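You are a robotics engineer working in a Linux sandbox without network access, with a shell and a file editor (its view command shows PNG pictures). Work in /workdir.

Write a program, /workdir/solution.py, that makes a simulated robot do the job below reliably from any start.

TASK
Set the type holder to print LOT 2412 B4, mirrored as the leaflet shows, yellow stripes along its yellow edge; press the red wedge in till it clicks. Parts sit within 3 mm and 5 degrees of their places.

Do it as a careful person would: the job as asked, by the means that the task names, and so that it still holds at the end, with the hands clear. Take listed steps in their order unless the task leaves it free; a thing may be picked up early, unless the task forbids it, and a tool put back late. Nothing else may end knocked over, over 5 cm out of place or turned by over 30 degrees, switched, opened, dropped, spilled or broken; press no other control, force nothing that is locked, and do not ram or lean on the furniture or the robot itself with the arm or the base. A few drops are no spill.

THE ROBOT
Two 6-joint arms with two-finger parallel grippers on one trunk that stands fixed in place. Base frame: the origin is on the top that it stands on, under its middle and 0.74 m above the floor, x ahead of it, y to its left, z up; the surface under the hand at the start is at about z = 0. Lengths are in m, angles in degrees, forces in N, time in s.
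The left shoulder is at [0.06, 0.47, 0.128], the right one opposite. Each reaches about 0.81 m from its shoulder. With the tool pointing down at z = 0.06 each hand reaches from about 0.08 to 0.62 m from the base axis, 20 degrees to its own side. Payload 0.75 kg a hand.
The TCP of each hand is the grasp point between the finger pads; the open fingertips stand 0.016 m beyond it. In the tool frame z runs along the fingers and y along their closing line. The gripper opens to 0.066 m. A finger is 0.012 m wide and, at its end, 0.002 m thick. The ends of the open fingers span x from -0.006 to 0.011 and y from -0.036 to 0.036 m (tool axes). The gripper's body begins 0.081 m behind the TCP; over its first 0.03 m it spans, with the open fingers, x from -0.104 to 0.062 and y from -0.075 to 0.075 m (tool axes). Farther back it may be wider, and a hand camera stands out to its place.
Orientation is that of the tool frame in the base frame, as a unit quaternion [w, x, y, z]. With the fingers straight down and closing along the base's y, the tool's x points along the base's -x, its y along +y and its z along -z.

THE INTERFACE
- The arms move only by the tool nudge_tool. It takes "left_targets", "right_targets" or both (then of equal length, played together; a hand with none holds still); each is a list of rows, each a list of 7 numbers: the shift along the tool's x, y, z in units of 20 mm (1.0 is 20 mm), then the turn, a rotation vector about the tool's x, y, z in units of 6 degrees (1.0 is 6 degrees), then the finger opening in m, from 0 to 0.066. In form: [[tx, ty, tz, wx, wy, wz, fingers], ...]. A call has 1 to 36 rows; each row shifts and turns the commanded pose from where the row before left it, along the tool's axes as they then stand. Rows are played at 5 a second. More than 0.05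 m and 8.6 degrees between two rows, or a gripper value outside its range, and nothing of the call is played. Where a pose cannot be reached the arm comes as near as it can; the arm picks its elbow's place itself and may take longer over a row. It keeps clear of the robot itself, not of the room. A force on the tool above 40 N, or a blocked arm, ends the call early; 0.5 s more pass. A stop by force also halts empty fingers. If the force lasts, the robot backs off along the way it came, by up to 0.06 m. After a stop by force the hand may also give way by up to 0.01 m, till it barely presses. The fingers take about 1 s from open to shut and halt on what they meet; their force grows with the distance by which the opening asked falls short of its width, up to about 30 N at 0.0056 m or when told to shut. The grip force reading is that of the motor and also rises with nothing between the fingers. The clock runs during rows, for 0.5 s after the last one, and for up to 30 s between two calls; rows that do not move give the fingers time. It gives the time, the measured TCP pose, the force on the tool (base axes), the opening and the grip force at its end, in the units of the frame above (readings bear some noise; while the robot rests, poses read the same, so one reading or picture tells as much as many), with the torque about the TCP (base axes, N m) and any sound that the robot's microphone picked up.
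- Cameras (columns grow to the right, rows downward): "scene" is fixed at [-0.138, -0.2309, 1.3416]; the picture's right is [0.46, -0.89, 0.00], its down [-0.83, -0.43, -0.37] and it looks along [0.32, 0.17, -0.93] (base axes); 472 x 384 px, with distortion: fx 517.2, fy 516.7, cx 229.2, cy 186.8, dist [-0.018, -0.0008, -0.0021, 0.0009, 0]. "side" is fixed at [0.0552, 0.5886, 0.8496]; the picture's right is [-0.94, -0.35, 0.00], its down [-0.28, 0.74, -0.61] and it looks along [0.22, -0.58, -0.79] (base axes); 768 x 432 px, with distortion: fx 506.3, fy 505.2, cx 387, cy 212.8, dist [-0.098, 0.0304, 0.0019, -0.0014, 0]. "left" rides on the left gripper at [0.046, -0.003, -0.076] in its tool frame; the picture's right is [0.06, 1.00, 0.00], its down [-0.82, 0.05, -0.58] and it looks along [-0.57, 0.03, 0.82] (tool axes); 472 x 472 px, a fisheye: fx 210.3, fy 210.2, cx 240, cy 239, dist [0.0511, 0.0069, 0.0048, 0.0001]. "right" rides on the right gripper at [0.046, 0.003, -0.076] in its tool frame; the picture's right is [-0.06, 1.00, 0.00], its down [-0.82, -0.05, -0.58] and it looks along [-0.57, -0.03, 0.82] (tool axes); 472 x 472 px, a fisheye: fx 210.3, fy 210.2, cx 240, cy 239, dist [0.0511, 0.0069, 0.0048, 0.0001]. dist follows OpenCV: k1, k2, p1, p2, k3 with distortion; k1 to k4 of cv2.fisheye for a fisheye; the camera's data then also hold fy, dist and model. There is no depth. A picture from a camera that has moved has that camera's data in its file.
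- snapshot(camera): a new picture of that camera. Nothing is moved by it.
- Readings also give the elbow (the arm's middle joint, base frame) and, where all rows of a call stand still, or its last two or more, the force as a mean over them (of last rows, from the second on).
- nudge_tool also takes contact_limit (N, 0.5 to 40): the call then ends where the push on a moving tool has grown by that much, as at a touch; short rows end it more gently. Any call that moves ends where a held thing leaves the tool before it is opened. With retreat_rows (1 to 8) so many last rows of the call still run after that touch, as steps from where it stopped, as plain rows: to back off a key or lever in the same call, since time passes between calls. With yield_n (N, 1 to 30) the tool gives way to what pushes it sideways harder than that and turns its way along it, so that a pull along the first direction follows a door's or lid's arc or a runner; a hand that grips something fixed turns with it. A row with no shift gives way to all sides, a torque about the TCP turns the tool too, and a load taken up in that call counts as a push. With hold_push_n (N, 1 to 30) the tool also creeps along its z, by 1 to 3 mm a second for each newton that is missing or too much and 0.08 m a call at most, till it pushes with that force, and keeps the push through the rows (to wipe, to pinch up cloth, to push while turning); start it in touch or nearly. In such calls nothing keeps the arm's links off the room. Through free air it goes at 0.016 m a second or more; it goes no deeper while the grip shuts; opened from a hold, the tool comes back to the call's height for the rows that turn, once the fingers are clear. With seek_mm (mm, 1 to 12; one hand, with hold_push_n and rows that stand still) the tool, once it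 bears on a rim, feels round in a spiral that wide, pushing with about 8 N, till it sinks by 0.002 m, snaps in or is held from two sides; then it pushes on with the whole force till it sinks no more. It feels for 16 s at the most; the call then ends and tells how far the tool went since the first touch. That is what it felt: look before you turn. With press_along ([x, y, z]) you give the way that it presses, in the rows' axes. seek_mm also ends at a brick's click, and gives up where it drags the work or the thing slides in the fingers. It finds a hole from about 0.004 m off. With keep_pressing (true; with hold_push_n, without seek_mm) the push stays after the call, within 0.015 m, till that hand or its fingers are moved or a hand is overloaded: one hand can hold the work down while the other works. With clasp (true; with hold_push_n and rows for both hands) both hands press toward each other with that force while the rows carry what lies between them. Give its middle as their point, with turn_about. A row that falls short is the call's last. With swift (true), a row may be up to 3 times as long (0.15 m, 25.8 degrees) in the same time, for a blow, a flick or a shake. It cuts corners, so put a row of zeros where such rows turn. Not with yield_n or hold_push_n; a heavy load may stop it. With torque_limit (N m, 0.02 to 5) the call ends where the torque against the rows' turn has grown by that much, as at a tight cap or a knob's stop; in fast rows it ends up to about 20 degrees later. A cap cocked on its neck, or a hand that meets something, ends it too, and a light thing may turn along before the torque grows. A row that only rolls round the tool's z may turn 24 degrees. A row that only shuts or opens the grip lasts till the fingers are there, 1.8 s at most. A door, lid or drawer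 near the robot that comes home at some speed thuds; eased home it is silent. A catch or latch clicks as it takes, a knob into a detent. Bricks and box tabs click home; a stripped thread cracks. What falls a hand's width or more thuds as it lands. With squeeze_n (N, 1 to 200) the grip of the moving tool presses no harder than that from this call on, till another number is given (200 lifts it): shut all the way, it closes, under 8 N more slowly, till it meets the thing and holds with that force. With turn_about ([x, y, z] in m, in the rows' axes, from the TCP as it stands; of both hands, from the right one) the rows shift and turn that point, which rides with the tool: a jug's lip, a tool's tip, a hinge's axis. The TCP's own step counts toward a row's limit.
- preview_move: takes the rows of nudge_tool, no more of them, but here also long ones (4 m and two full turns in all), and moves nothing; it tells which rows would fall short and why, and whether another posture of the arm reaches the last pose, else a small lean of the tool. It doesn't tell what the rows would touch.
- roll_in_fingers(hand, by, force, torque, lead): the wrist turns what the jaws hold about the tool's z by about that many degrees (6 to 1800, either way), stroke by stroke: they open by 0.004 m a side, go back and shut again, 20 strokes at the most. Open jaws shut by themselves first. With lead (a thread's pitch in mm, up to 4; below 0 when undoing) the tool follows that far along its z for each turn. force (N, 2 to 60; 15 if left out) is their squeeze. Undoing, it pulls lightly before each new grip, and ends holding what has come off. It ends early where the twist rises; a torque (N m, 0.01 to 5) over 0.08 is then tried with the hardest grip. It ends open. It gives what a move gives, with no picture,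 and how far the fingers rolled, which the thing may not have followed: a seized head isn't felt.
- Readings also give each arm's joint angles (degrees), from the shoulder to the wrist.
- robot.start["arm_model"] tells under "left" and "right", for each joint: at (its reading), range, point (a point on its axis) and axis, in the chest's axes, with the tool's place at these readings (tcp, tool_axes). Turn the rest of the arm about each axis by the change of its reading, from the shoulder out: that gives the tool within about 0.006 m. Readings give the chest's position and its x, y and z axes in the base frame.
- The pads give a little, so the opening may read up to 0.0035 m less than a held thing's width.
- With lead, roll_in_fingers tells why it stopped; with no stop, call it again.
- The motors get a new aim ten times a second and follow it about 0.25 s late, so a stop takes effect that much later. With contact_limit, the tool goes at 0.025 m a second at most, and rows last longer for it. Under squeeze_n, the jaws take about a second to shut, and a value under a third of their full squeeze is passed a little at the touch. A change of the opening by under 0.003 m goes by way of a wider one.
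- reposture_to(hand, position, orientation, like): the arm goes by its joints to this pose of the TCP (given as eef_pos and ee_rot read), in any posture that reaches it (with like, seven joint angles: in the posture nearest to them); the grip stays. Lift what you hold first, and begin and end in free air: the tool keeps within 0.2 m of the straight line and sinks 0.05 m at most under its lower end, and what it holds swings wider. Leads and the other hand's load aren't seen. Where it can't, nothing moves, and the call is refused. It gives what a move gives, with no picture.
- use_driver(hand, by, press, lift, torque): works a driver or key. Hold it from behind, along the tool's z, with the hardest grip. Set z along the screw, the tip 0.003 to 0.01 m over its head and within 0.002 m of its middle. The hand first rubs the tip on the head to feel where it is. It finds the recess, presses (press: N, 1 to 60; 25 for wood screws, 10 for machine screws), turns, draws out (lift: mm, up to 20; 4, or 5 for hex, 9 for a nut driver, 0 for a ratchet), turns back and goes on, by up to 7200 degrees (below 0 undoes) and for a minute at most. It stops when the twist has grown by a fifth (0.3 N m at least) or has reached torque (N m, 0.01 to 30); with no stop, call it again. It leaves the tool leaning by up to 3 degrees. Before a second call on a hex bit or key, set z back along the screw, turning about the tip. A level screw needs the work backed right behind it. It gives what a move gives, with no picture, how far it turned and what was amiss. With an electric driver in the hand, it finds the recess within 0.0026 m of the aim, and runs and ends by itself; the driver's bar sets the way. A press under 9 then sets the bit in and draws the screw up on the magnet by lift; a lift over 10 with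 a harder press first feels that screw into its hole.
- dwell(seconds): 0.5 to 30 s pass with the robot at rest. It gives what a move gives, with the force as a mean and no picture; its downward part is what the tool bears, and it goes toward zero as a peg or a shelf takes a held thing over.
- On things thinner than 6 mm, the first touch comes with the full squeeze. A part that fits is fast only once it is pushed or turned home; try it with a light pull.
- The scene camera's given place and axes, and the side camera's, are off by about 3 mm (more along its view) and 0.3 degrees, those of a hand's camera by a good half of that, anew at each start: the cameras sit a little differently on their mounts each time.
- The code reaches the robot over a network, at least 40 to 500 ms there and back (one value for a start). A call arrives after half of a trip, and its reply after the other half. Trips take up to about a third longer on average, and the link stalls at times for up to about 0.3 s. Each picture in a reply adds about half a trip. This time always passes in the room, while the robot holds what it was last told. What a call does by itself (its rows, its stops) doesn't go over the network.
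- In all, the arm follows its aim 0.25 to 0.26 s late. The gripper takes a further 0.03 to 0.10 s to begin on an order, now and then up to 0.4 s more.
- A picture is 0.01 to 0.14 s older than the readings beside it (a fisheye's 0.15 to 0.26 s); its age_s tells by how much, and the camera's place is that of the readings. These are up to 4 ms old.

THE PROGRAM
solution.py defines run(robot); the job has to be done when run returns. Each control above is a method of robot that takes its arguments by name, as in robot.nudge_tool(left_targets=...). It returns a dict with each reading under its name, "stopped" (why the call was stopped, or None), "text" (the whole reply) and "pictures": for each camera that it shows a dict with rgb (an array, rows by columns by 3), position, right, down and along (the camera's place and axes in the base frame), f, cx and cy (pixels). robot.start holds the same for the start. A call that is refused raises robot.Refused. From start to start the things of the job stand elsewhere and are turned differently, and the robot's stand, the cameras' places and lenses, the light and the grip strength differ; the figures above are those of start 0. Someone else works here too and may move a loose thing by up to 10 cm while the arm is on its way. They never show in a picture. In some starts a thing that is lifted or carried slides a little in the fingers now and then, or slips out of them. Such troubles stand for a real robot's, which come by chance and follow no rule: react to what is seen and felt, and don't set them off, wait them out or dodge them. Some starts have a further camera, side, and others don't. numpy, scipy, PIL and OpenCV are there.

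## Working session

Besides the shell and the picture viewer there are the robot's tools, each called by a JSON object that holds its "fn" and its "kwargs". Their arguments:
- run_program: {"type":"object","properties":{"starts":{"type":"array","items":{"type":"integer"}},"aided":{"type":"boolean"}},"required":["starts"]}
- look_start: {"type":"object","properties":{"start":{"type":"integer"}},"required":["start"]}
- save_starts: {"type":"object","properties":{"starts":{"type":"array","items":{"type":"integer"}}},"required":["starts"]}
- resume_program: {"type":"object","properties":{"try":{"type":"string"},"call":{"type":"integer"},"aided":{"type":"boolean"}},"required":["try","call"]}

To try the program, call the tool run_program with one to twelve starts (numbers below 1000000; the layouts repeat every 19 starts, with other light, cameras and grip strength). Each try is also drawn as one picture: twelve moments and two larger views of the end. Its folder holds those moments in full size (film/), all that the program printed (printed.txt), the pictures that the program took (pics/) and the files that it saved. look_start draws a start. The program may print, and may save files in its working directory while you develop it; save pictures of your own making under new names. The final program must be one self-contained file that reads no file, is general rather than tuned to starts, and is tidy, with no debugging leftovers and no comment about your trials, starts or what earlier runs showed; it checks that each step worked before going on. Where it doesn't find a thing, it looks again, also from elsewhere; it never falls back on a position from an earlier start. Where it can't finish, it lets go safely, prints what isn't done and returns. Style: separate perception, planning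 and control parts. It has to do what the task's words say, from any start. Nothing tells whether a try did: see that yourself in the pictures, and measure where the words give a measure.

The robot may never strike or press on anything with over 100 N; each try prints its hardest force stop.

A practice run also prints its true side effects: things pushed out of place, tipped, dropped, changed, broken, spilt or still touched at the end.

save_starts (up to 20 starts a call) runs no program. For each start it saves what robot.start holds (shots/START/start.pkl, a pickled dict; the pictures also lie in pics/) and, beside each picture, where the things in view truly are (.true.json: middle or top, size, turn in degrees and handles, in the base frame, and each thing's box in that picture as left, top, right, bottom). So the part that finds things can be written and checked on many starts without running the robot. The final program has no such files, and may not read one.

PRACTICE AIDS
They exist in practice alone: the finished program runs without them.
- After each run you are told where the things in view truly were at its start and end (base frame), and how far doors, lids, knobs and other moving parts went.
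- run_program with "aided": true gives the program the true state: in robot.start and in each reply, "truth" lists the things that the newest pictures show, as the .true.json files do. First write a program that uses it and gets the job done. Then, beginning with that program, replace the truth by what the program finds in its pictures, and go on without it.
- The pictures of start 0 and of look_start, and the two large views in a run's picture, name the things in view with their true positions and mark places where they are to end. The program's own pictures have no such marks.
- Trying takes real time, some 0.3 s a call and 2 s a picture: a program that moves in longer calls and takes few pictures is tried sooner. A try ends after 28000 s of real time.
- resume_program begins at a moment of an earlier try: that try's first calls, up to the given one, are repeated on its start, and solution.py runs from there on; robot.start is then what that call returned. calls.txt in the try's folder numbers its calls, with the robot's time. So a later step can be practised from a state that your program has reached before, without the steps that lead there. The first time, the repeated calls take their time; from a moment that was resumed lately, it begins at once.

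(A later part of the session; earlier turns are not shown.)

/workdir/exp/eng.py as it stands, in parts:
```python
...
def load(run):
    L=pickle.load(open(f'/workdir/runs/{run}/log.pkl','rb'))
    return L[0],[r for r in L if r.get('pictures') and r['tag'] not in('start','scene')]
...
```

```bash
cd /workdir; cat exp/eng.py exp/rectify.py exp/errmodel.py; cat solution.py
```

```text
exec(open('/workdir/src/a_geom.py').read())
import pickle
LUM=np.array([.3,.5,.2]); YEL=np.array([.5,.5,-1]); RED=np.array([1,-1,0.]); BLUE=np.array([-1,0,1.]); NONE=np.zeros(3)
class Pic:
    def __init__(s,p):
        s.p=p; s.img=cv2.GaussianBlur(p['rgb'].astype(np.float32),(0,0),0.6)
        s.given=frame(Rotation.from_matrix(np.array([p['right'],p['down'],p['along']]).T).as_matrix(),p['position'])
        s.f=np.array([p['f'],p['fy']]); s.c=np.array([p['cx'],p['cy']]); s.k=p['dist']
    def project(s,P):
        r=np.maximum(np.hypot(P[...,0],P[...,1]),1e-9); t=np.arctan2(r,P[...,2]); q=t*t; k=s.k
        return P[...,:2]*(t*(1+q*(k[0]+q*(k[1]+q*(k[2]+q*k[3]))))/r)[...,None]*s.f+s.c
    def rays(s,uv):
        d=(np.asarray(uv,float)-s.c)/s.f; r=np.maximum(np.linalg.norm(d,axis=-1),1e-9); t=r.copy(); k=s.k
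        for _ in range(8):
            q=t*t; t=r/(1+q*(k[0]+q*(k[1]+q*(k[2]+q*k[3]))))
        return np.concatenate([d*(np.sin(t)/r)[...,None],np.cos(t)[...,None]],-1)
    def sample(s,uv,img=None):
        uv=uv.astype(np.float32); return cv2.remap(s.img if img is None else img,uv[...,0],uv[...,1],cv2.INTER_CUBIC)
def load(run):
    L=pickle.load(open(f'/workdir/runs/{run}/log.pkl','rb'))
    return L[0],[r for r in L if r.get('pictures') and r['tag'] not in('start','scene')]
from base import quat2R
def hidden(d,cam,w,margin=1.5):
    """d: rays in tool frame"""
    out=d[...,2]<0.25*np.abs(d[...,0])
    for s in(-1,1):
        def pt(x,y,z): return np.array([x*MM,s*(y*MM+w/2),z*MM])-cam
        def side(a,b,ref):
            n=unit(np.cross(a,b)); n*=np.sign(n@ref); return d@n>-margin*DEG
        A=pt(8.5,0,15.5);B=pt(-1,0,15);I=pt(-24.8,6.3,-53);U=pt(12.5,17,-17);K=pt(20,20,-35);K2=pt(20,60,-35);ref=pt(0,20,-40)
        out|=side(B,I,ref)&((side(A,U,ref)&side(A,B,ref))|side(K,K2,ref))
    return out
def rect(c,ex,ey,n,sil,crease,step,tag,nb=True):
    """half edges of a rectangle; ex, ey half vectors; returns list of rows"""
    rows=[]
    for k,(o,t) in enumerate(((ex,ey),(-ex,ey),(ey,ex),(-ey,ex))):
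        L=2*np.linalg.norm(t); m=step(L); u=(np.arange(m)+.5)/m*2-1; u*=max(0.3,1-2*MM/L)
        for a in u: rows.append((c+o+a*t,unit(t),unit(o),n,unit(o) if nb else n,sil,crease,tag))
    return rows
def box(lo,hi,sil,step,tag,crease=NONE):
    lo,hi=np.array(lo)*MM,np.array(hi)*MM; c=(lo+hi)/2; h=(hi-lo)/2; rows=[]; E=np.eye(3)
    for a in range(3):
        for s in(-1,1):
            if a==2 and s<0: continue
            rows+=rect(c+s*h[a]*E[a],h[(a+1)%3]*E[(a+1)%3],h[(a+2)%3]*E[(a+2)%3],s*E[a],sil,crease,step,tag)
    return rows
class Shape:
    def __init__(s,rows):
        s.P,s.T,s.O,s.N,s.N2,s.sil,s.cr=[np.array([r[i] for r in rows],float) for i in range(7)]; s.tag=np.array([r[7] for r in rows])
def measure(pic,shape,T,reach,mask):
    """T object in camera"""
    eye=inverse(T)[:3,3]; v=unit(eye-shape.P); f1=(v*shape.N).sum(1); f2=(v*shape.N2).sum(1)
    col=np.where((f2<0)[:,None],shape.sil,shape.cr); ok=(f1>0.06)&col.any(1)&((f2<0)|(f2>0.1))
    Pc=apply(T,shape.P); uv=pic.project(Pc); ok&=mask(Pc)&(np.hypot(*(uv-pic.c).T)<250-reach)&(uv>reach+2).all(1)&(uv<470-reach).all(1)
    i=np.nonzero(ok)[0]
    if len(i)==0: return i,np.zeros((0,2)),np.zeros((0,2)),np.zeros(0)
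    uv=uv[i]; t=unit(pic.project(apply(T,shape.P[i]+1e-4*shape.T[i]))-uv); n=np.c_[t[:,1],-t[:,0]]
    n*=np.sign(((pic.project(apply(T,shape.P[i]+1e-4*shape.O[i]))-uv)*n).sum(1))[:,None]
    s=np.arange(-reach-1,reach+1.01,.5); f=np.einsum('nsc,nc->ns',pic.sample(uv[:,None]+s[:,None]*n[:,None]),col[i])
    g=f[:,:-2]-f[:,2:]; s=s[1:-1]
    pk=(g[:,1:-1]>=g[:,:-2])&(g[:,1:-1]>g[:,2:]); k=np.argmax(np.where(pk,g[:,1:-1],0)*np.exp(-.5*(s[1:-1]/reach)**2),1)+1; r=np.arange(len(i))
    a,b,c=g[r,k-1],g[r,k],g[r,k+1]; off=s[k]+.25*(a-c)/np.minimum(a-2*b+c,-1e-6); good=pk[r,k-1]&(b>3)
    return i[good],(uv+off[:,None]*n)[good],n[good],b[good]
import sys; sys.path.insert(0,'/workdir/exp')
from errmodel import *
def patch(p,T,xs,ys,z,plane='xy'):
    a,b=np.meshgrid(xs,ys); c=np.full_like(a,z)
    P={'xy':(a,b,c),'xz':(a,c,b),'yz':(c,a,b)}[plane]; Pc=apply(inverse(p.T)@T,np.stack(P,-1)*MM); uv=p.project(Pc)
    ok=p.mask(Pc)&(np.hypot(*(uv-p.c).transpose(2,0,1))<252)&(uv>1).all(-1)&(uv<470).all(-1)
    return p.sample(uv,p.p['rgb'].astype(np.float32)),ok
import sys; sys.path.insert(0,'/workdir/exp')
from ba import *
from kin import Kin,IDX
def prep(run):
    st,V,obj=setup(run); B,obj,D=pickle.load(open(f'exp/ba_{run}.pkl','rb'))
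    for p,(T,H,n,rms) in zip(V,B):
        p.T,p.H,p.n,p.rms=T,H,n,rms; h=p.h=p.r['hand']; K=p.K=Kin(st,h); q=np.radians(p.r['state'][h+'_joint angles'])[IDX]
        p.q=K.ik(p.tool[:3,3],p.tool[:3,:3],q)
    return st,V,obj,D
def torque(p):
    t,R,P,A=p.K.chain(p.q); pts=[(P[1]+P[2])/2,(P[2]+P[4])/2,t-0.11*R[:,2]]; m=[0.8,0.9,1.0]; first=[1,2,5]
    tau=np.zeros(6)
    for c,mm,f in zip(pts,m,[2,4,6]):
        for j in range(f): tau[j]+=A[j]@np.cross(c-P[j],[0,0,-9.81*mm])
    return tau
def feats(p,model):
    t,R,P,A=p.K.chain(p.q); c=p.given[:3,3]; Rc=p.given[:3,:3]
    tw=lambda a,o:np.r_[Rc.T@np.cross(a,c-o),Rc.T@a]
    J=[tw(a,o) for a,o in zip(A,P)]; F=[];S=[]
    def add(f,s): F.extend(f); S.extend([s]*len(f))
    if 'o' in model: add(J,2*DEG)
    if 'm' in model: add(list(np.eye(6)[:3]),2*MM); add(list(np.eye(6)[3:]),.3*DEG)
    if 'M' in model: add(list(np.eye(6)[:3]),10*MM); add(list(np.eye(6)[3:]),3*DEG)
    if 'b' in model: add([np.r_[Rc.T@e,0,0,0] for e in np.eye(3)],4*MM); add([tw(e,P[0]) for e in np.eye(3)],1*DEG)
    tau=torque(p)
    if 'g' in model: add([J[j]*tau[j] for j in(1,2,3,4)],.5*DEG)
    if 's' in model: add([J[j]*np.sin(p.q[j]) for j in range(6)]+[J[j]*np.cos(p.q[j]) for j in range(6)],1*DEG)
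    if '2' in model: add([J[j]*np.sin(2*p.q[j]) for j in range(6)]+[J[j]*np.cos(2*p.q[j]) for j in range(6)],1*DEG)
    if 'l' in model: add([J[j]*p.q[j] for j in range(6)],1*DEG)
    if 'k' in model: add([J[j]*np.tanh((p.r['qc'][j]-p.q[j])/(0.1*DEG)) if 'qc' in p.r else J[j]*0 for j in range(6)],.5*DEG)
    if 'K' in model: add([J[j]*np.tanh(tau[j]/.05) for j in (3,4)],.5*DEG)
    return np.array(F).T,np.array(S)
def fit(G,model,show=True):
    x=None; Ws=[np.linalg.inv(np.linalg.inv(p.H/10+np.eye(6))+spread(.3,.1)) for p in G]; FS=[feats(p,model) for p in G]; d=[difference(p.given,p.T) for p in G]; w=np.ones(len(G))
    for it in range(8):
        H=np.diag(1/FS[0][1]**2); g=0
        for (F,_),W,e,k in zip(FS,Ws,d,w): H=H+k*F.T@W@F; g=g+k*F.T@W@e
        x=np.linalg.solve(H,g); r=np.array([e-F@x for (F,_),e in zip(FS,d)]); chi=np.array([a@W@a for a,W in zip(r,Ws)]); w=1/(1+chi/np.median(chi)/4)
    rr=np.array([np.r_[p.given[:3,:3]@a[:3]/MM,p.given[:3,:3]@a[3:]/DEG] for p,a in zip(G,r)])
    if show: print(model,len(G),'chi',np.median(chi).round(1),'res',1.48*np.median(np.abs(rr),0),'x/s',x/FS[0][1] if show>1 else '')
    return x,rr
if __name__=='__main__':
    st,V,obj,D=prep(sys.argv[1])
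    for h in('right','left'):
        G=[p for p in V if p.h==h and p.n>=5 and p.rms<0.46]
        for p in G[:8]:
            d=difference(p.tool,p.T@inverse(p.M)); R=p.tool[:3,:3]; print(np.degrees(p.q).round(0),R@d[:3]/MM,R@d[3:]/DEG)
        for m in('M','om','oM','omb','ombg','ombs','ombl','ombk','ombgk','ombgs','ombgs2','ombgsk','ombgskK'): fit(G,m,2 if m in('om','ombs','ombgk') else 1)
import sys; sys.path.insert(0,'/workdir/exp')
from arm import *
def run(robot):
    rec('start',robot.start)
    A=JArm(robot,'right'); B=JArm(robot,'left')
    rng=np.random.default_rng(1)
    truth=robot.start['truth']
    def shot(X,p,R,tag):
        if X.via(p,R,z=0.13,settle=False):
            r=X.snap(tag); LOG[-1]['state']={k:v for k,v in X.last.items() if k not in('pictures','truth')}; LOG[-1]['qc']=X.q.copy(); return True
        return False
    def safe(p,R):
        pts=np.array([p+R@np.array(v) for v in ([-.11,0,-.09],[-.13,0,-.17],[.07,0,-.09],[0,.08,-.09],[0,-.08,-.09],[0,0,0],[0,0,-.2])])
        lead=0.43+0.15*(-0.056-pts[:,1])+0.4*pts[:,2]
        near=(pts[:,1]<0.2)&(pts[:,0]>lead-0.02)
        return not near.any() and np.hypot(pts[:,0],pts[:,1]).min()>0.08 and pts[:5,2].min()>0.07 and np.hypot(pts[:,0]-0.06,abs(pts[:,1])-0.47).min()>0.12
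    for X,Y in ((A,B),(B,A)):
        Y.via([0.27,-Y.sg*0.45,0.2],DOWN,settle=False)
        n=0
        while n<26:
            p=np.array([rng.uniform(0.12,0.42),-X.sg*rng.uniform(-0.1,0.36),rng.uniform(0.10,0.24)])
            R=Rot.from_rotvec(np.radians([*rng.uniform(-14,14,2),0])).as_matrix()@Rz(rng.uniform(-180,180))@DOWN
            if safe(p,R) and safe(np.r_[p[:2],max(p[2],.13)],R) and p[0]<0.34+0.3*max(0,abs(p[1])-0.25) and shot(X,p,R,'rand'): n+=1
        for t in truth:
            c=np.array(t['centre'])
            if max(t['size'])>0.05 or c[1]*X.sg>0.01: continue
            k=0
            for yaw in (t['yaw']+90,t['yaw']-90,t['yaw'],t['yaw']+180):
                R=Rz(yaw)@DOWN; p=np.r_[c[:2],c[2]+0.055]-R[:,0]*0.03
                if k<2 and safe(p,R) and shot(X,p,R,'close '+t['name']): k+=1
        h=[t for t in LOG[-1]['truth'] if t['name']=='type holder'][0]; c=np.array(h['centre'])-[0.036,0,0]
        for yaw,dy,z in ((0,0.07,.06),(0,-0.07,.06),(90,-0.05,.05),(-90,0.05,.05),(90,0.07,.06),(-90,-0.07,.06),(180,0.06,0.06),(170,-0.06,0.06)):
            R=Rz(yaw)@DOWN; p=np.r_[c[0],c[1]+dy,z]
            if safe(p,R): shot(X,p,R,'holder')
        X.via([0.27,-X.sg*0.45,0.2],DOWN,settle=False)
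        for w in (0.04,0.028,0.016,0.0,0.066):
            X.play([X.q]*6,w); X.snap('fingers'); LOG[-1]['state']={k:v for k,v in X.last.items() if k not in('pictures','truth')}
    A.snap('scene','scene')
    save()
```

View /workdir/start0/pics/000_scene.png

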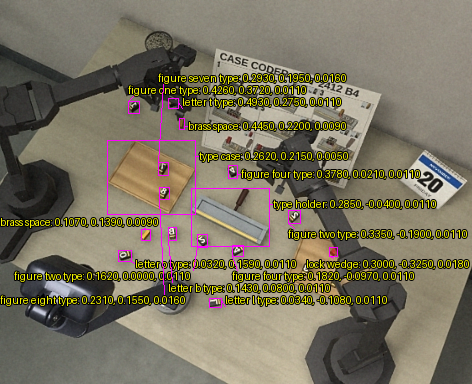

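View /workdir/v/a.png

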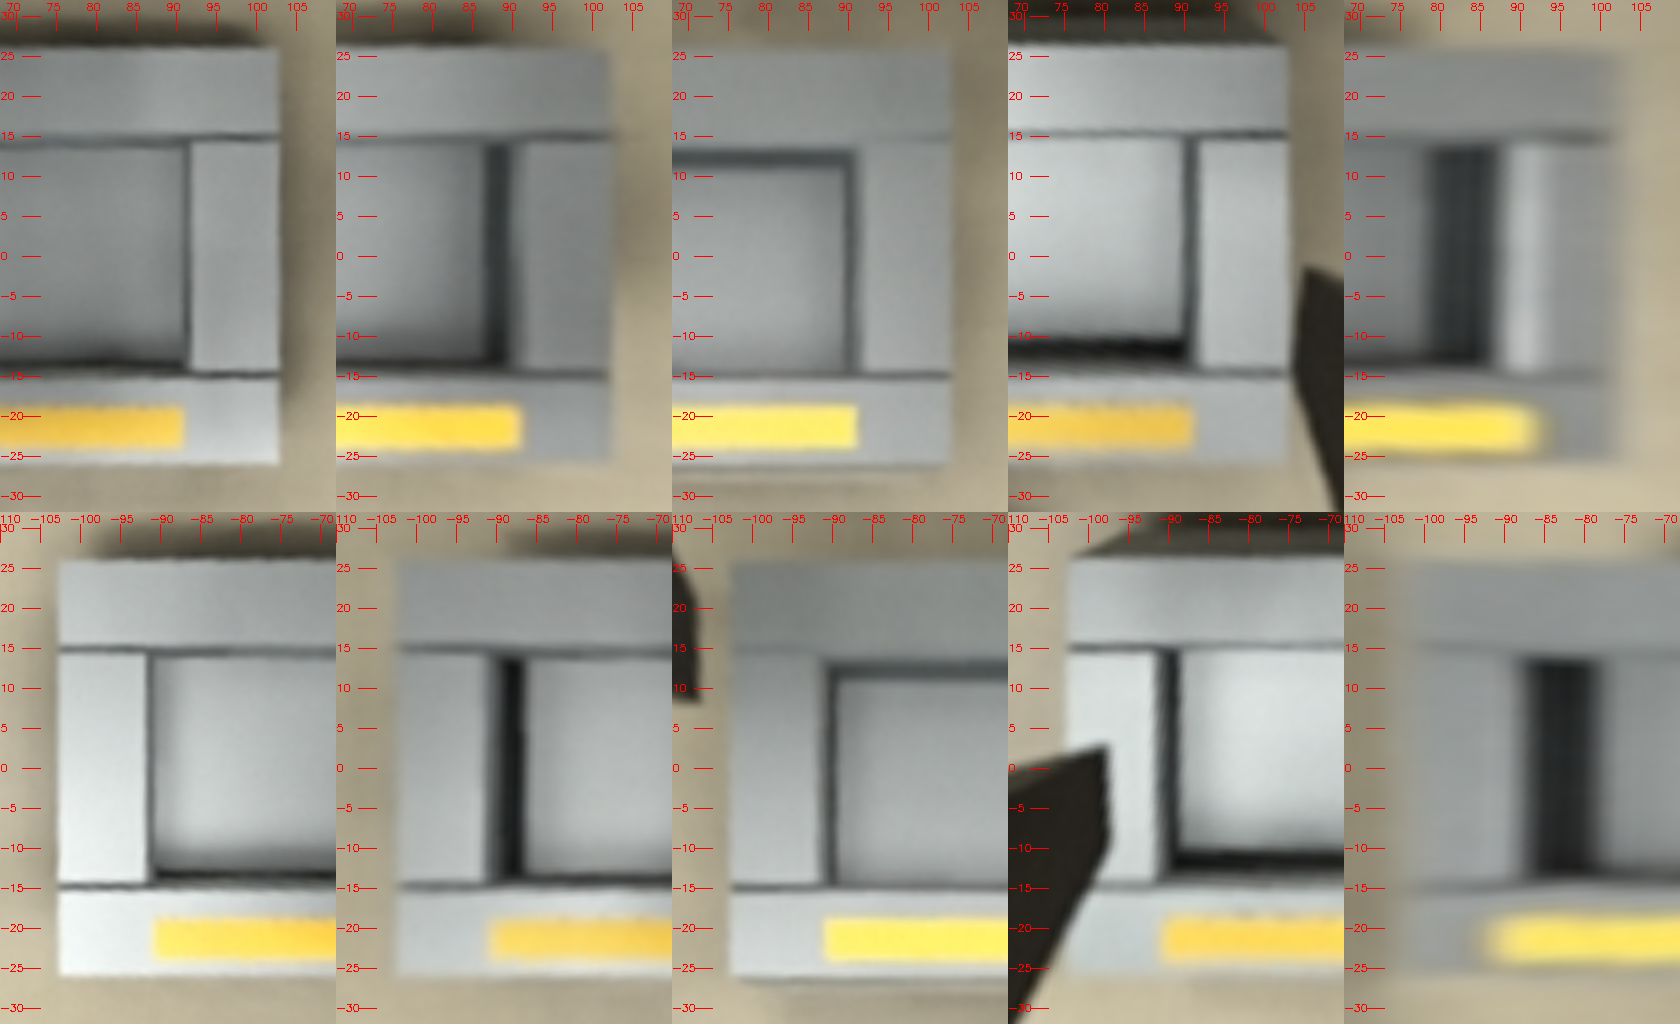

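```bash
cd /workdir; cat exp/ba.py exp/ba2.py; cat shots/0/pics/*scene*.true.json | python3 -c "
import json,sys
d=json.load(sys.stdin)
for t in (d if isinstance(d,list) else d.get('things',d)): print(t)
"
```

```text
import sys; sys.path.insert(0,'/workdir/exp')
from eng import *
from scipy.optimize import least_squares
import scipy.sparse as sp, scipy.sparse.linalg as sla
np.set_printoptions(precision=2,suppress=True,linewidth=200)
D=dict(tw=8,tl=14,th=20,sw=7.5,s0=-13.5,s1=-9.5,sz=20.2,bw=5,bl=14,bh=18,ww=8,wl=14,wh=25,hl=103,hw=26.5,hh=22,yl=91,y0=-24,y1=-19,yz=22.1,il=92,iw=15,fz=6)
def shapes(D):
    g=type('G',(),D); st=lambda L:5 if L>0.012 else 2; sl=lambda L:30 if L>0.1 else (6 if L>0.02 else 2)
    def decal(x,y0,y1,z,st,tag,col=YEL): return rect(np.array([0,(y0+y1)/2,z])*MM,X*x*MM,Y*(y1-y0)/2*MM,Z,col,col,st,tag,False)
    t=box((-g.tw,-g.tl,0),(g.tw,g.tl,g.th),-LUM,st,'t')+decal(g.sw,g.s0,g.s1,g.sz,st,'s')
    b=box((-g.bw,-g.bl,0),(g.bw,g.bl,g.bh),YEL,st,'b'); w=box((-g.ww,-g.wl,0),(g.ww,g.wl,g.wh),RED,st,'w')
    h=box((-g.hl,-g.hw,0),(g.hl,g.hw,g.hh),BLUE,sl,'h')+decal(g.yl,g.y0,g.y1,g.yz,sl,'y')
    return {'t':Shape(t),'b':Shape(b),'w':Shape(w),'h':Shape(h)}
def setup(run):
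    st,S=load(run); obj={}
    for r in S:
        for t in r['truth']:
            if (max(t['size'])>0.04 and 'holder' not in t['name']) or t['tilt']: continue
            k='h' if 'holder' in t['name'] else 'b' if 'brass' in t['name'] else 'w' if 'wedge' in t['name'] else 't'
            T=flat_frame(*t['centre'][:2],t['foot_top_z'][0],t['yaw']*DEG)
            if k=='h': T=T@frame(None,(0,-0.0375,0))
            obj[(t['name'],tuple(t['centre']))]=[k,T]
    V=[]
    for r in S:
        h=r['hand']; p=Pic(r['pictures'][h]); s=r['state']; p.tool=frame(quat2R(s[h+'_ee_rot']),s[h+'_eef_pos']); p.M=inverse(p.tool)@p.given; p.r=r; p.w=s[h+'_width']
        p.mask=(lambda p:lambda Pc:~hidden(unit(Pc)@p.M[:3,:3].T,p.M[:3,3],p.w))(p); V.append(p)
    return st,V,obj
def coarse(p,obj):
    im=p.img; L=im@LUM; bg=cv2.medianBlur(np.clip(L,0,255).astype(np.uint8),61).astype(np.float32)+5
    loc=np.abs(L-bg)/bg; dark=cv2.GaussianBlur(np.minimum(loc,.6).astype(np.float32),(0,0),4)
    ye=(im@YEL/(L+20)).astype(np.float32); ye=cv2.GaussianBlur(np.clip(ye-cv2.blur(ye,(25,25)),0,1),(0,0),2.5)*3
    re=cv2.GaussianBlur(np.clip(im@RED/(L+20)-.4,0,.6).astype(np.float32),(0,0),4)
    P=[];ch=[];W=[]
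    for k,T in obj.values():
        if k=='h':
            for x in np.linspace(-.088,.088,12): P.append(apply(T,[x,-.021,.022])); ch.append(1); W.append(.4)
        else: P.append(apply(T,[0,0,.011])); ch.append({'t':0,'b':1,'w':2}[k]); W.append(1)
    P=np.array(P); maps=np.stack([dark,ye,re]); ch=np.array(ch); W=np.array(W)
    uu=np.stack(np.meshgrid(np.arange(472),np.arange(472)),-1); ok=p.mask(p.rays(uu))&(np.hypot(*(uu-p.c).transpose(2,0,1))<245); maps=np.where(cv2.erode(ok.astype(np.uint8),np.ones((7,7))),maps,0.2)
    rng=np.random.default_rng(0); x=np.zeros(6); sc=np.r_[[5*MM]*3,[3*DEG]*3]; Pt=apply(inverse(p.tool),P)
    for f in(1,.5,.25,.12,.06):
        xs=x+rng.normal(size=(6000,6))*sc*f; xs[0]=x; R=Rotation.from_rotvec(xs[:,3:]).as_matrix()
        Q=np.einsum('nij,nki->nkj',R,Pt[None]-xs[:,None,:3]); uv=np.clip(np.round(p.project(apply(inverse(p.M),Q))).astype(int),0,471)
        s=(maps[ch[None],uv[...,1],uv[...,0]]*W).sum(1)-0.02*((xs/sc)**2).sum(1); x=xs[np.argmax(s)]
    p.T=stepped(p.tool,x)@p.M
def gather(V,obj,SH,reach):
    O=[]
    for a,p in enumerate(V):
        for b,(k,T) in enumerate(obj.values()):
            Tc=inverse(p.T)@T
            if np.linalg.norm(Tc[:3,3])>0.36: continue
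            i,uv,n,g=measure(p,SH[k],Tc,reach,p.mask)
            if len(i)>6: O.append((a,b,i,uv,n,g))
    return O
def bundle(V,obj,D,free,reach,move_obj=True,O=None,sig=0.3):
    SH=shapes(D); SD={k:shapes({**D,k:D[k]+0.05}) for k in free}; ob=list(obj.values()); O=O or gather(V,obj,SH,reach)
    n=6*len(V)+3*len(ob)+len(free); H=np.zeros((n,n)); g=np.zeros(n); stat={}
    for p in V: p.n=0; p.H=np.zeros((6,6)); p.res=[]
    for a,b,i,uv,nn,gg in O:
        p=V[a]; k,T=ob[b]; f=lambda Tc,P:((p.project(apply(Tc,P))-uv)*nn).sum(1); P=SH[k].P[i]; r=f(inverse(p.T)@T,P)
        J=[(f(inverse(stepped(p.T,e*1e-6))@T,P)-r)/1e-6 for e in np.eye(6)]+[(f(inverse(p.T)@stepped(T,e*1e-6),P)-r)/1e-6 for e in np.eye(6)[[0,1,5]]]
        J=np.array(J+[(f(inverse(p.T)@T,SD[q][k].P[i])-r)/0.05 for q in free]).T; w=1/(1+(r/(0.25*reach))**2)/sig**2*np.minimum(gg/10,1)*np.where(SH[k].P[i,2]<1e-4,0.1,1)
        ix=np.r_[6*a+np.arange(6),6*len(V)+3*b+np.arange(3),6*len(V)+3*len(ob)+np.arange(len(free))].astype(int)
        H[np.ix_(ix,ix)]+=J.T@(J*w[:,None]); g[ix]+=J.T@(w*r); p.n+=1; p.H+=(J.T@(J*w[:,None]))[:6,:6]; p.res+=list(r)
        for t in set(SH[k].tag[i]): stat.setdefault(t,[]).extend(r[SH[k].tag[i]==t])
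    for a,p in enumerate(V):
        W=np.linalg.inv(spread(15,4)); s=slice(6*a,6*a+6); H[s,s]+=W; g[s]+=W@difference(p.given,p.T)
    for b,o in enumerate(ob):
        if len(o)<3: pass
        s=slice(6*len(V)+3*b,6*len(V)+3*b+3); W=np.diag([1/(.3*MM)**2]*2+[1/(.3*DEG)**2])*(1 if move_obj else 1e6)*(0.01 if o[0]=='h' else 1); H[s,s]+=W; g[s]+=W@difference(T0[b],o[1])[[0,1,5]]
    for j in range(len(free)): H[n-1-j,n-1-j]+=1
    x=-np.linalg.solve(H,g)
    for a,p in enumerate(V): p.T=stepped(p.T,x[6*a:6*a+6])
    for b,o in enumerate(ob): d=x[6*len(V)+3*b:][:3]; o[1]=stepped(o[1],[d[0],d[1],0,0,0,d[2]])
    for j,q in enumerate(free): D[q]+=x[n-len(free)+j]
    print(reach,{t:(len(v),round(np.median(v),2),round(1.48*np.median(np.abs(v)),2)) for t,v in stat.items()})
if __name__=='__main__':
    st,V,obj=setup(sys.argv[1]); T0=[o[1].copy() for o in obj.values()]
    for p in V: coarse(p,obj)
    for reach in(6,5,4,3): bundle(V,obj,D,[],reach,False)
    free='tw tl th sw s0 s1 sz bw bl bh ww wl wh hl hw hh yl y0 y1 yz'.split()
    for reach in(3,3,2,2,2,1.5,1.5): bundle(V,obj,D,free,reach)
    print({k:round(float(v),2) for k,v in D.items()})
    for (n,_),o,t in zip(obj,obj.values(),T0): print(n,difference(t,o[1])[[0,1,5]]/[MM,MM,DEG],end='; ')
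    pickle.dump(([(p.T,p.H,p.n,1.48*np.median(np.abs(p.res)) if p.res else 9) for p in V],obj,D),open(f'exp/ba_{sys.argv[1]}.pkl','wb'))
    print(); print(' '.join(f"{i}:{p.n}/{1.48*np.median(np.abs(p.res)) if p.res else 9:.2f}" for i,p in enumerate(V)))
    SH=shapes(D); tiles=[]
    for a in map(int,sys.argv[2:]):
        p=V[a]; im=cv2.resize(p.p['rgb'][:300,:,::-1],None,fx=2,fy=2,interpolation=cv2.INTER_CUBIC)
        for k,T in obj.values():
            i,uv,n,g=measure(p,SH[k],inverse(p.T)@T,1.5,p.mask)
            for u in p.project(apply(inverse(p.T)@T,SH[k].P[i])): cv2.circle(im,tuple(((u+.5)*2*8-4).astype(int)),6,(255,0,255),-1,cv2.LINE_AA,3)
        tiles.append(im)
    cv2.imwrite('v/a.png',np.vstack([np.hstack(tiles[i:i+2]) for i in range(0,len(tiles),2)]))
import sys; sys.path.insert(0,'/workdir/exp')
import ba
from errmodel import *
run=sys.argv[1]
st,V,obj,D=prep(run); ba.T0=[o[1].copy() for o in obj.values()]
D.update(tw=7.8,tl=13.8,th=20,sz=20.2,bw=4.8,bl=13.8,bh=18,ww=7.8,wl=13.8,wh=25,hh=22,yz=22.1)
free='tw tl th sw s0 s1 sz bw bl bh ww wl wh hl hw yl y0 y1 yz hh'.split()
for rnd in range(3):
    for h in('right','left'):
        G=[p for p in V if p.h==h and p.n>=4 and p.rms<np.median([p.rms for p in V])*1.3]; x,rr=fit(G,'ombgs',1)
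        for p in V:
            if p.h==h:
                p.T=stepped(p.given,feats(p,'ombgs')[0]@x)
                if rnd==0: p.T=moved(p.T,[0,0,.001])
    for reach in(3,2,1.5,1.5,1.5): bundle(V,obj,D,free if reach<3 else [],reach)
    for p in V: p.rms=1.48*np.median(np.abs(p.res)) if p.res else 9
    print({k:round(float(v),2) for k,v in D.items()})
pickle.dump(([(p.T,p.H,p.n,p.rms) for p in V],obj,D),open(f'exp/ba_{run}.pkl','wb'))
print(' '.join(f"{i}:{p.n}/{p.rms:.2f}" for i,p in enumerate(V)))
{'name': 'type holder', 'centre': [0.285, -0.04, 0.011], 'size': [0.206, 0.127, 0.022], 'yaw': -90.0, 'tilt': 0, 'foot_top_z': [0.0, 0.022], 'box': [191, 188, 269, 246]}
{'name': 'letter l type', 'centre': [0.034, -0.108, 0.011], 'size': [0.016, 0.028, 0.022], 'yaw': 39.0, 'tilt': 0, 'foot_top_z': [0.0, 0.022], 'box': [209, 298, 221, 307]}
{'name': 'letter o type', 'centre': [0.032, 0.159, 0.011], 'size': [0.016, 0.028, 0.022], 'yaw': 46.0, 'tilt': 0, 'foot_top_z': [0.0, 0.022], 'box': [118, 250, 131, 261]}
{'name': 'letter t type', 'centre': [0.493, 0.275, 0.011], 'size': [0.016, 0.028, 0.022], 'yaw': -134.0, 'tilt': 0, 'foot_top_z': [0.0, 0.022], 'box': [168, 98, 178, 108]}
{'name': 'brass space', 'centre': [0.107, 0.139, 0.009], 'size': [0.01, 0.028, 0.018], 'yaw': 82.0, 'tilt': 0, 'foot_top_z': [0.0, 0.018], 'box': [141, 229, 150, 240]}
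{'name': 'figure two type', 'centre': [0.335, -0.19, 0.011], 'size': [0.016, 0.028, 0.022], 'yaw': -111.0, 'tilt': 0, 'foot_top_z': [0.0, 0.022], 'box': [288, 210, 300, 223]}
{'name': 'figure four type', 'centre': [0.182, -0.097, 0.011], 'size': [0.016, 0.028, 0.022], 'yaw': 58.0, 'tilt': 0, 'foot_top_z': [0.0, 0.022], 'box': [232, 245, 243, 256]}
{'name': 'figure one type', 'centre': [0.426, 0.372, 0.011], 'size': [0.016, 0.028, 0.022], 'yaw': -110.0, 'tilt': 0, 'foot_top_z': [0.0, 0.022], 'box': [128, 101, 139, 113]}
{'name': 'figure two type', 'centre': [0.162, 0.0, 0.011], 'size': [0.016, 0.028, 0.022], 'yaw': 155.0, 'tilt': 0, 'foot_top_z': [0.0, 0.022], 'box': [197, 234, 207, 247]}
{'name': 'brass space', 'centre': [0.445, 0.22, 0.009], 'size': [0.01, 0.028, 0.018], 'yaw': 109.0, 'tilt': 0, 'foot_top_z': [0.0, 0.018], 'box': [179, 118, 184, 129]}
{'name': 'letter b type', 'centre': [0.143, 0.08, 0.011], 'size': [0.016, 0.028, 0.022], 'yaw': -50.0, 'tilt': 0, 'foot_top_z': [0.0, 0.022], 'box': [168, 227, 176, 240]}
{'name': 'figure four type', 'centre': [0.378, 0.021, 0.011], 'size': [0.016, 0.028, 0.022], 'yaw': 142.0, 'tilt': 0, 'foot_top_z': [0.0, 0.022], 'box': [228, 165, 237, 178]}
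{'name': 'lock wedge', 'centre': [0.3, -0.325, 0.018], 'size': [0.016, 0.028, 0.025], 'yaw': -104.0, 'tilt': 0, 'foot_top_z': [0.005, 0.03], 'box': [329, 247, 337, 256]}
{'name': 'figure seven type', 'centre': [0.293, 0.195, 0.016], 'size': [0.016, 0.028, 0.022], 'yaw': -90.0, 'tilt': 0, 'foot_top_z': [0.005, 0.027], 'box': [158, 162, 168, 175]}
{'name': 'type case', 'centre': [0.262, 0.215, 0.005], 'size': [0.2, 0.15, 0.01], 'yaw': -90.0, 'tilt': 0, 'foot_top_z': [0.0, 0.01], 'box': [107, 140, 195, 214]}
{'name': 'figure eight type', 'centre': [0.231, 0.155, 0.016], 'size': [0.016, 0.028, 0.022], 'yaw': -90.0, 'tilt': 0, 'foot_top_z': [0.005, 0.027], 'box': [159, 187, 169, 199]}
```

```bash
cd /workdir; python3 - <<'E'
import pickle,numpy as np
np.set_printoptions(precision=4,suppress=True,linewidth=200)
s=pickle.load(open('shots/0/start.pkl','rb'))
print(s.keys()); 
for h in('left','right'):
    for k,v in s['arm_model'][h].items(): print(h,k,np.array(v))
for i in range(19):
    s=pickle.load(open(f'shots/{i}/start.pkl','rb')); m=s['arm_model']['right']
    print(i,s['chest position'],m['point'][1],s['right_eef_pos'],s['left_eef_pos'],s['right_width'],list(s['pictures']),s['pictures']['right']['f'])
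E
```

```text
dict_keys(['stopped', 'text', 't', 'left_eef_pos', 'left_ee_rot', 'left_ft_force', 'left_ft_torque', 'left_width', 'left_finger_force', 'left_joint angles', 'left_elbow', 'right_eef_pos', 'right_ee_rot', 'right_ft_force', 'right_ft_torque', 'right_width', 'right_finger_force', 'right_joint angles', 'right_elbow', 'chest position', 'chest axes', 'pictures', 'arm_model'])
left at [41.5  11.13  0.   77.99  0.01 91.58 41.43]
left range [[-175.  175.]
 [-104.   70.]
 [   0.    0.]
 [   2.  178.]
 [-175.  175.]
 [-105.  126.]
 [-175.  175.]]
left point [[ 0.06    0.47   -0.048 ]
 [ 0.06    0.47    0.    ]
 [ 0.06    0.47    0.    ]
 [ 0.1471  0.3929  0.2829]
 [ 0.2969  0.2604  0.286 ]
 [ 0.3718  0.1942  0.2876]
 [ 0.3708  0.195   0.1828]]
left axis [[ 0.      0.     -1.    ]
 [ 0.6626  0.749   0.    ]
 [ 0.      0.      0.    ]
 [ 0.6626  0.749   0.    ]
 [-0.7489  0.6625 -0.0155]
 [ 0.6626  0.749  -0.0002]
 [ 0.0092 -0.0079  0.9999]]
left slides [False False False False False False False]
left tcp [0.37   0.1957 0.0878]
left tool_axes [[-1.      0.0004  0.0084]
 [ 0.0005  1.      0.0079]
 [-0.0084  0.0079 -0.9999]]
right at [51.   11.72  0.   77.35  0.04 91.74 50.84]
right range [[-175.  175.]
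 [-104.   70.]
 [   0.    0.]
 [   2.  178.]
 [-175.  175.]
 [-105.  126.]
 [-175.  175.]]
right point [[ 0.06   -0.47   -0.048 ]
 [ 0.06   -0.47    0.    ]
 [ 0.06   -0.47    0.    ]
 [ 0.135  -0.3773  0.2817]
 [ 0.2609 -0.2219  0.2849]
 [ 0.3238 -0.1442  0.2866]
 [ 0.3228 -0.1453  0.1818]]
right axis [[ 0.      0.      1.    ]
 [-0.7771  0.6294  0.    ]
 [ 0.      0.      0.    ]
 [-0.7771  0.6294  0.    ]
 [ 0.6293  0.777   0.0163]
 [-0.7771  0.6294  0.0007]
 [-0.0094 -0.0105 -0.9999]]
right slides [False False False False False False False]
right tcp [ 0.322  -0.1463  0.0868]
right tool_axes [[-1.     -0.002   0.0087]
 [-0.0021  0.9999 -0.0105]
 [-0.0086 -0.0105 -0.9999]]
0 [0.0001, -0.0001, 0.1278] [0.06, -0.47, 0.0] [0.3221, -0.1463, 0.2148] [0.37, 0.1957, 0.2158] 0.0661 ['scene', 'right', 'left', 'side'] 210.3
1 [-0.0, 0.0001, 0.128] [0.06, -0.47, 0.0] [0.3273, -0.1351, 0.2165] [0.3254, 0.14, 0.2161] 0.0659 ['scene', 'right', 'left', 'side'] 210.3
2 [-0.0, 0.0001, 0.1281] [0.06, -0.47, 0.0] [0.3239, -0.2652, 0.3007] [0.3536, 0.0314, 0.2163] 0.066 ['scene', 'right', 'left', 'side'] 210.3
3 [0.0, 0.0, 0.1279] [0.06, -0.47, 0.0] [0.3229, -0.1451, 0.2169] [0.3454, 0.0784, 0.215] 0.0659 ['scene', 'right', 'left', 'side'] 210.3
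4 [0.0001, 0.0001, 0.1281] [0.06, -0.47, 0.0] [0.3208, -0.1502, 0.2156] [0.3391, 0.1029, 0.2156] 0.066 ['scene', 'right', 'left', 'side'] 210.3
5 [-0.0001, -0.0001, 0.128] [0.06, -0.47, 0.0] [0.3519, -0.2265, 0.2169] [0.3318, 0.1242, 0.2163] 0.0659 ['scene', 'right', 'left', 'side'] 210.3
6 [-0.0001, 0.0001, 0.1279] [0.06, -0.47, 0.0] [0.3178, -0.1558, 0.2664] [0.3256, 0.1401, 0.2162] 0.066 ['scene', 'right', 'left', 'side'] 210.3
7 [-0.0001, 0.0, 0.1281] [0.06, -0.47, 0.0] [0.3301, -0.1283, 0.215] [0.3238, 0.1443, 0.2157] 0.066 ['scene', 'right', 'left', 'side'] 210.3
8 [-0.0001, 0.0001, 0.128] [0.06, -0.47, 0.0] [0.2828, -0.2141, 0.2901] [0.3494, 0.0569, 0.2139] 0.0661 ['scene', 'right', 'left', 'side'] 210.3
9 [0.0002, -0.0001, 0.1279] [0.06, -0.47, 0.0] [0.3445, -0.0796, 0.2144] [0.3211, 0.1507, 0.2698] 0.066 ['scene', 'right', 'left', 'side'] 210.3
10 [-0.0, 0.0001, 0.1281] [0.06, -0.47, 0.0] [0.3693, -0.1965, 0.216] [0.3353, 0.1143, 0.242] 0.066 ['scene', 'right', 'left', 'side'] 210.3
11 [0.0001, -0.0001, 0.128] [0.06, -0.47, 0.0] [0.3393, -0.0999, 0.2142] [0.318, 0.1558, 0.2849] 0.0659 ['scene', 'right', 'left', 'side'] 210.3
12 [-0.0001, 0.0001, 0.128] [0.06, -0.47, 0.0] [0.3518, -0.041, 0.2144] [0.2957, 0.2966, 0.3281] 0.066 ['scene', 'right', 'left', 'side'] 210.3
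13 [0.0, 0.0002, 0.1278] [0.06, -0.47, 0.0] [0.308, -0.1757, 0.2868] [0.3359, 0.1133, 0.2162] 0.0659 ['scene', 'right', 'left', 'side'] 210.3
14 [0.0001, 0.0, 0.1281] [0.06, -0.47, 0.0] [0.3476, -0.2333, 0.2411] [0.3348, 0.1166, 0.2486] 0.066 ['scene', 'right', 'left', 'side'] 210.3
15 [-0.0002, 0.0, 0.128] [0.06, -0.47, 0.0] [0.2885, -0.2048, 0.2996] [0.2902, 0.0097, 0.2143] 0.0661 ['scene', 'right', 'left', 'side'] 210.3
16 [-0.0001, 0.0001, 0.1281] [0.06, -0.47, 0.0] [0.3243, -0.1433, 0.2735] [0.3234, 0.1452, 0.2509] 0.066 ['scene', 'right', 'left', 'side'] 210.3
17 [0.0002, -0.0001, 0.1281] [0.06, -0.47, 0.0] [0.3313, -0.1248, 0.2152] [0.3187, 0.1545, 0.2459] 0.066 ['scene', 'right', 'left', 'side'] 210.3
18 [-0.0001, 0.0002, 0.128] [0.06, -0.47, 0.0] [0.267, -0.1133, 0.2754] [0.3347, 0.1174, 0.2504] 0.0659 ['scene', 'right', 'left', 'side'] 210.3
```

```bash
cd /workdir; python3 - <<'E'
import pickle,numpy as np,cv2
L=pickle.load(open('runs/005_start0/log.pkl','rb'))
S=[r for r in L if r.get('pictures') and r['tag'] not in('start','scene')]
t=[cv2.resize(S[i]['pictures'][S[i]['hand']]['rgb'][...,::-1],None,fx=1.5,fy=1.5,interpolation=cv2.INTER_CUBIC) for i in (42,43,46,36,38,28)]
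cv2.imwrite('v/a.png',np.vstack([np.hstack(t[:3]),np.hstack(t[3:])]))
E
```

```text
(no output)
```

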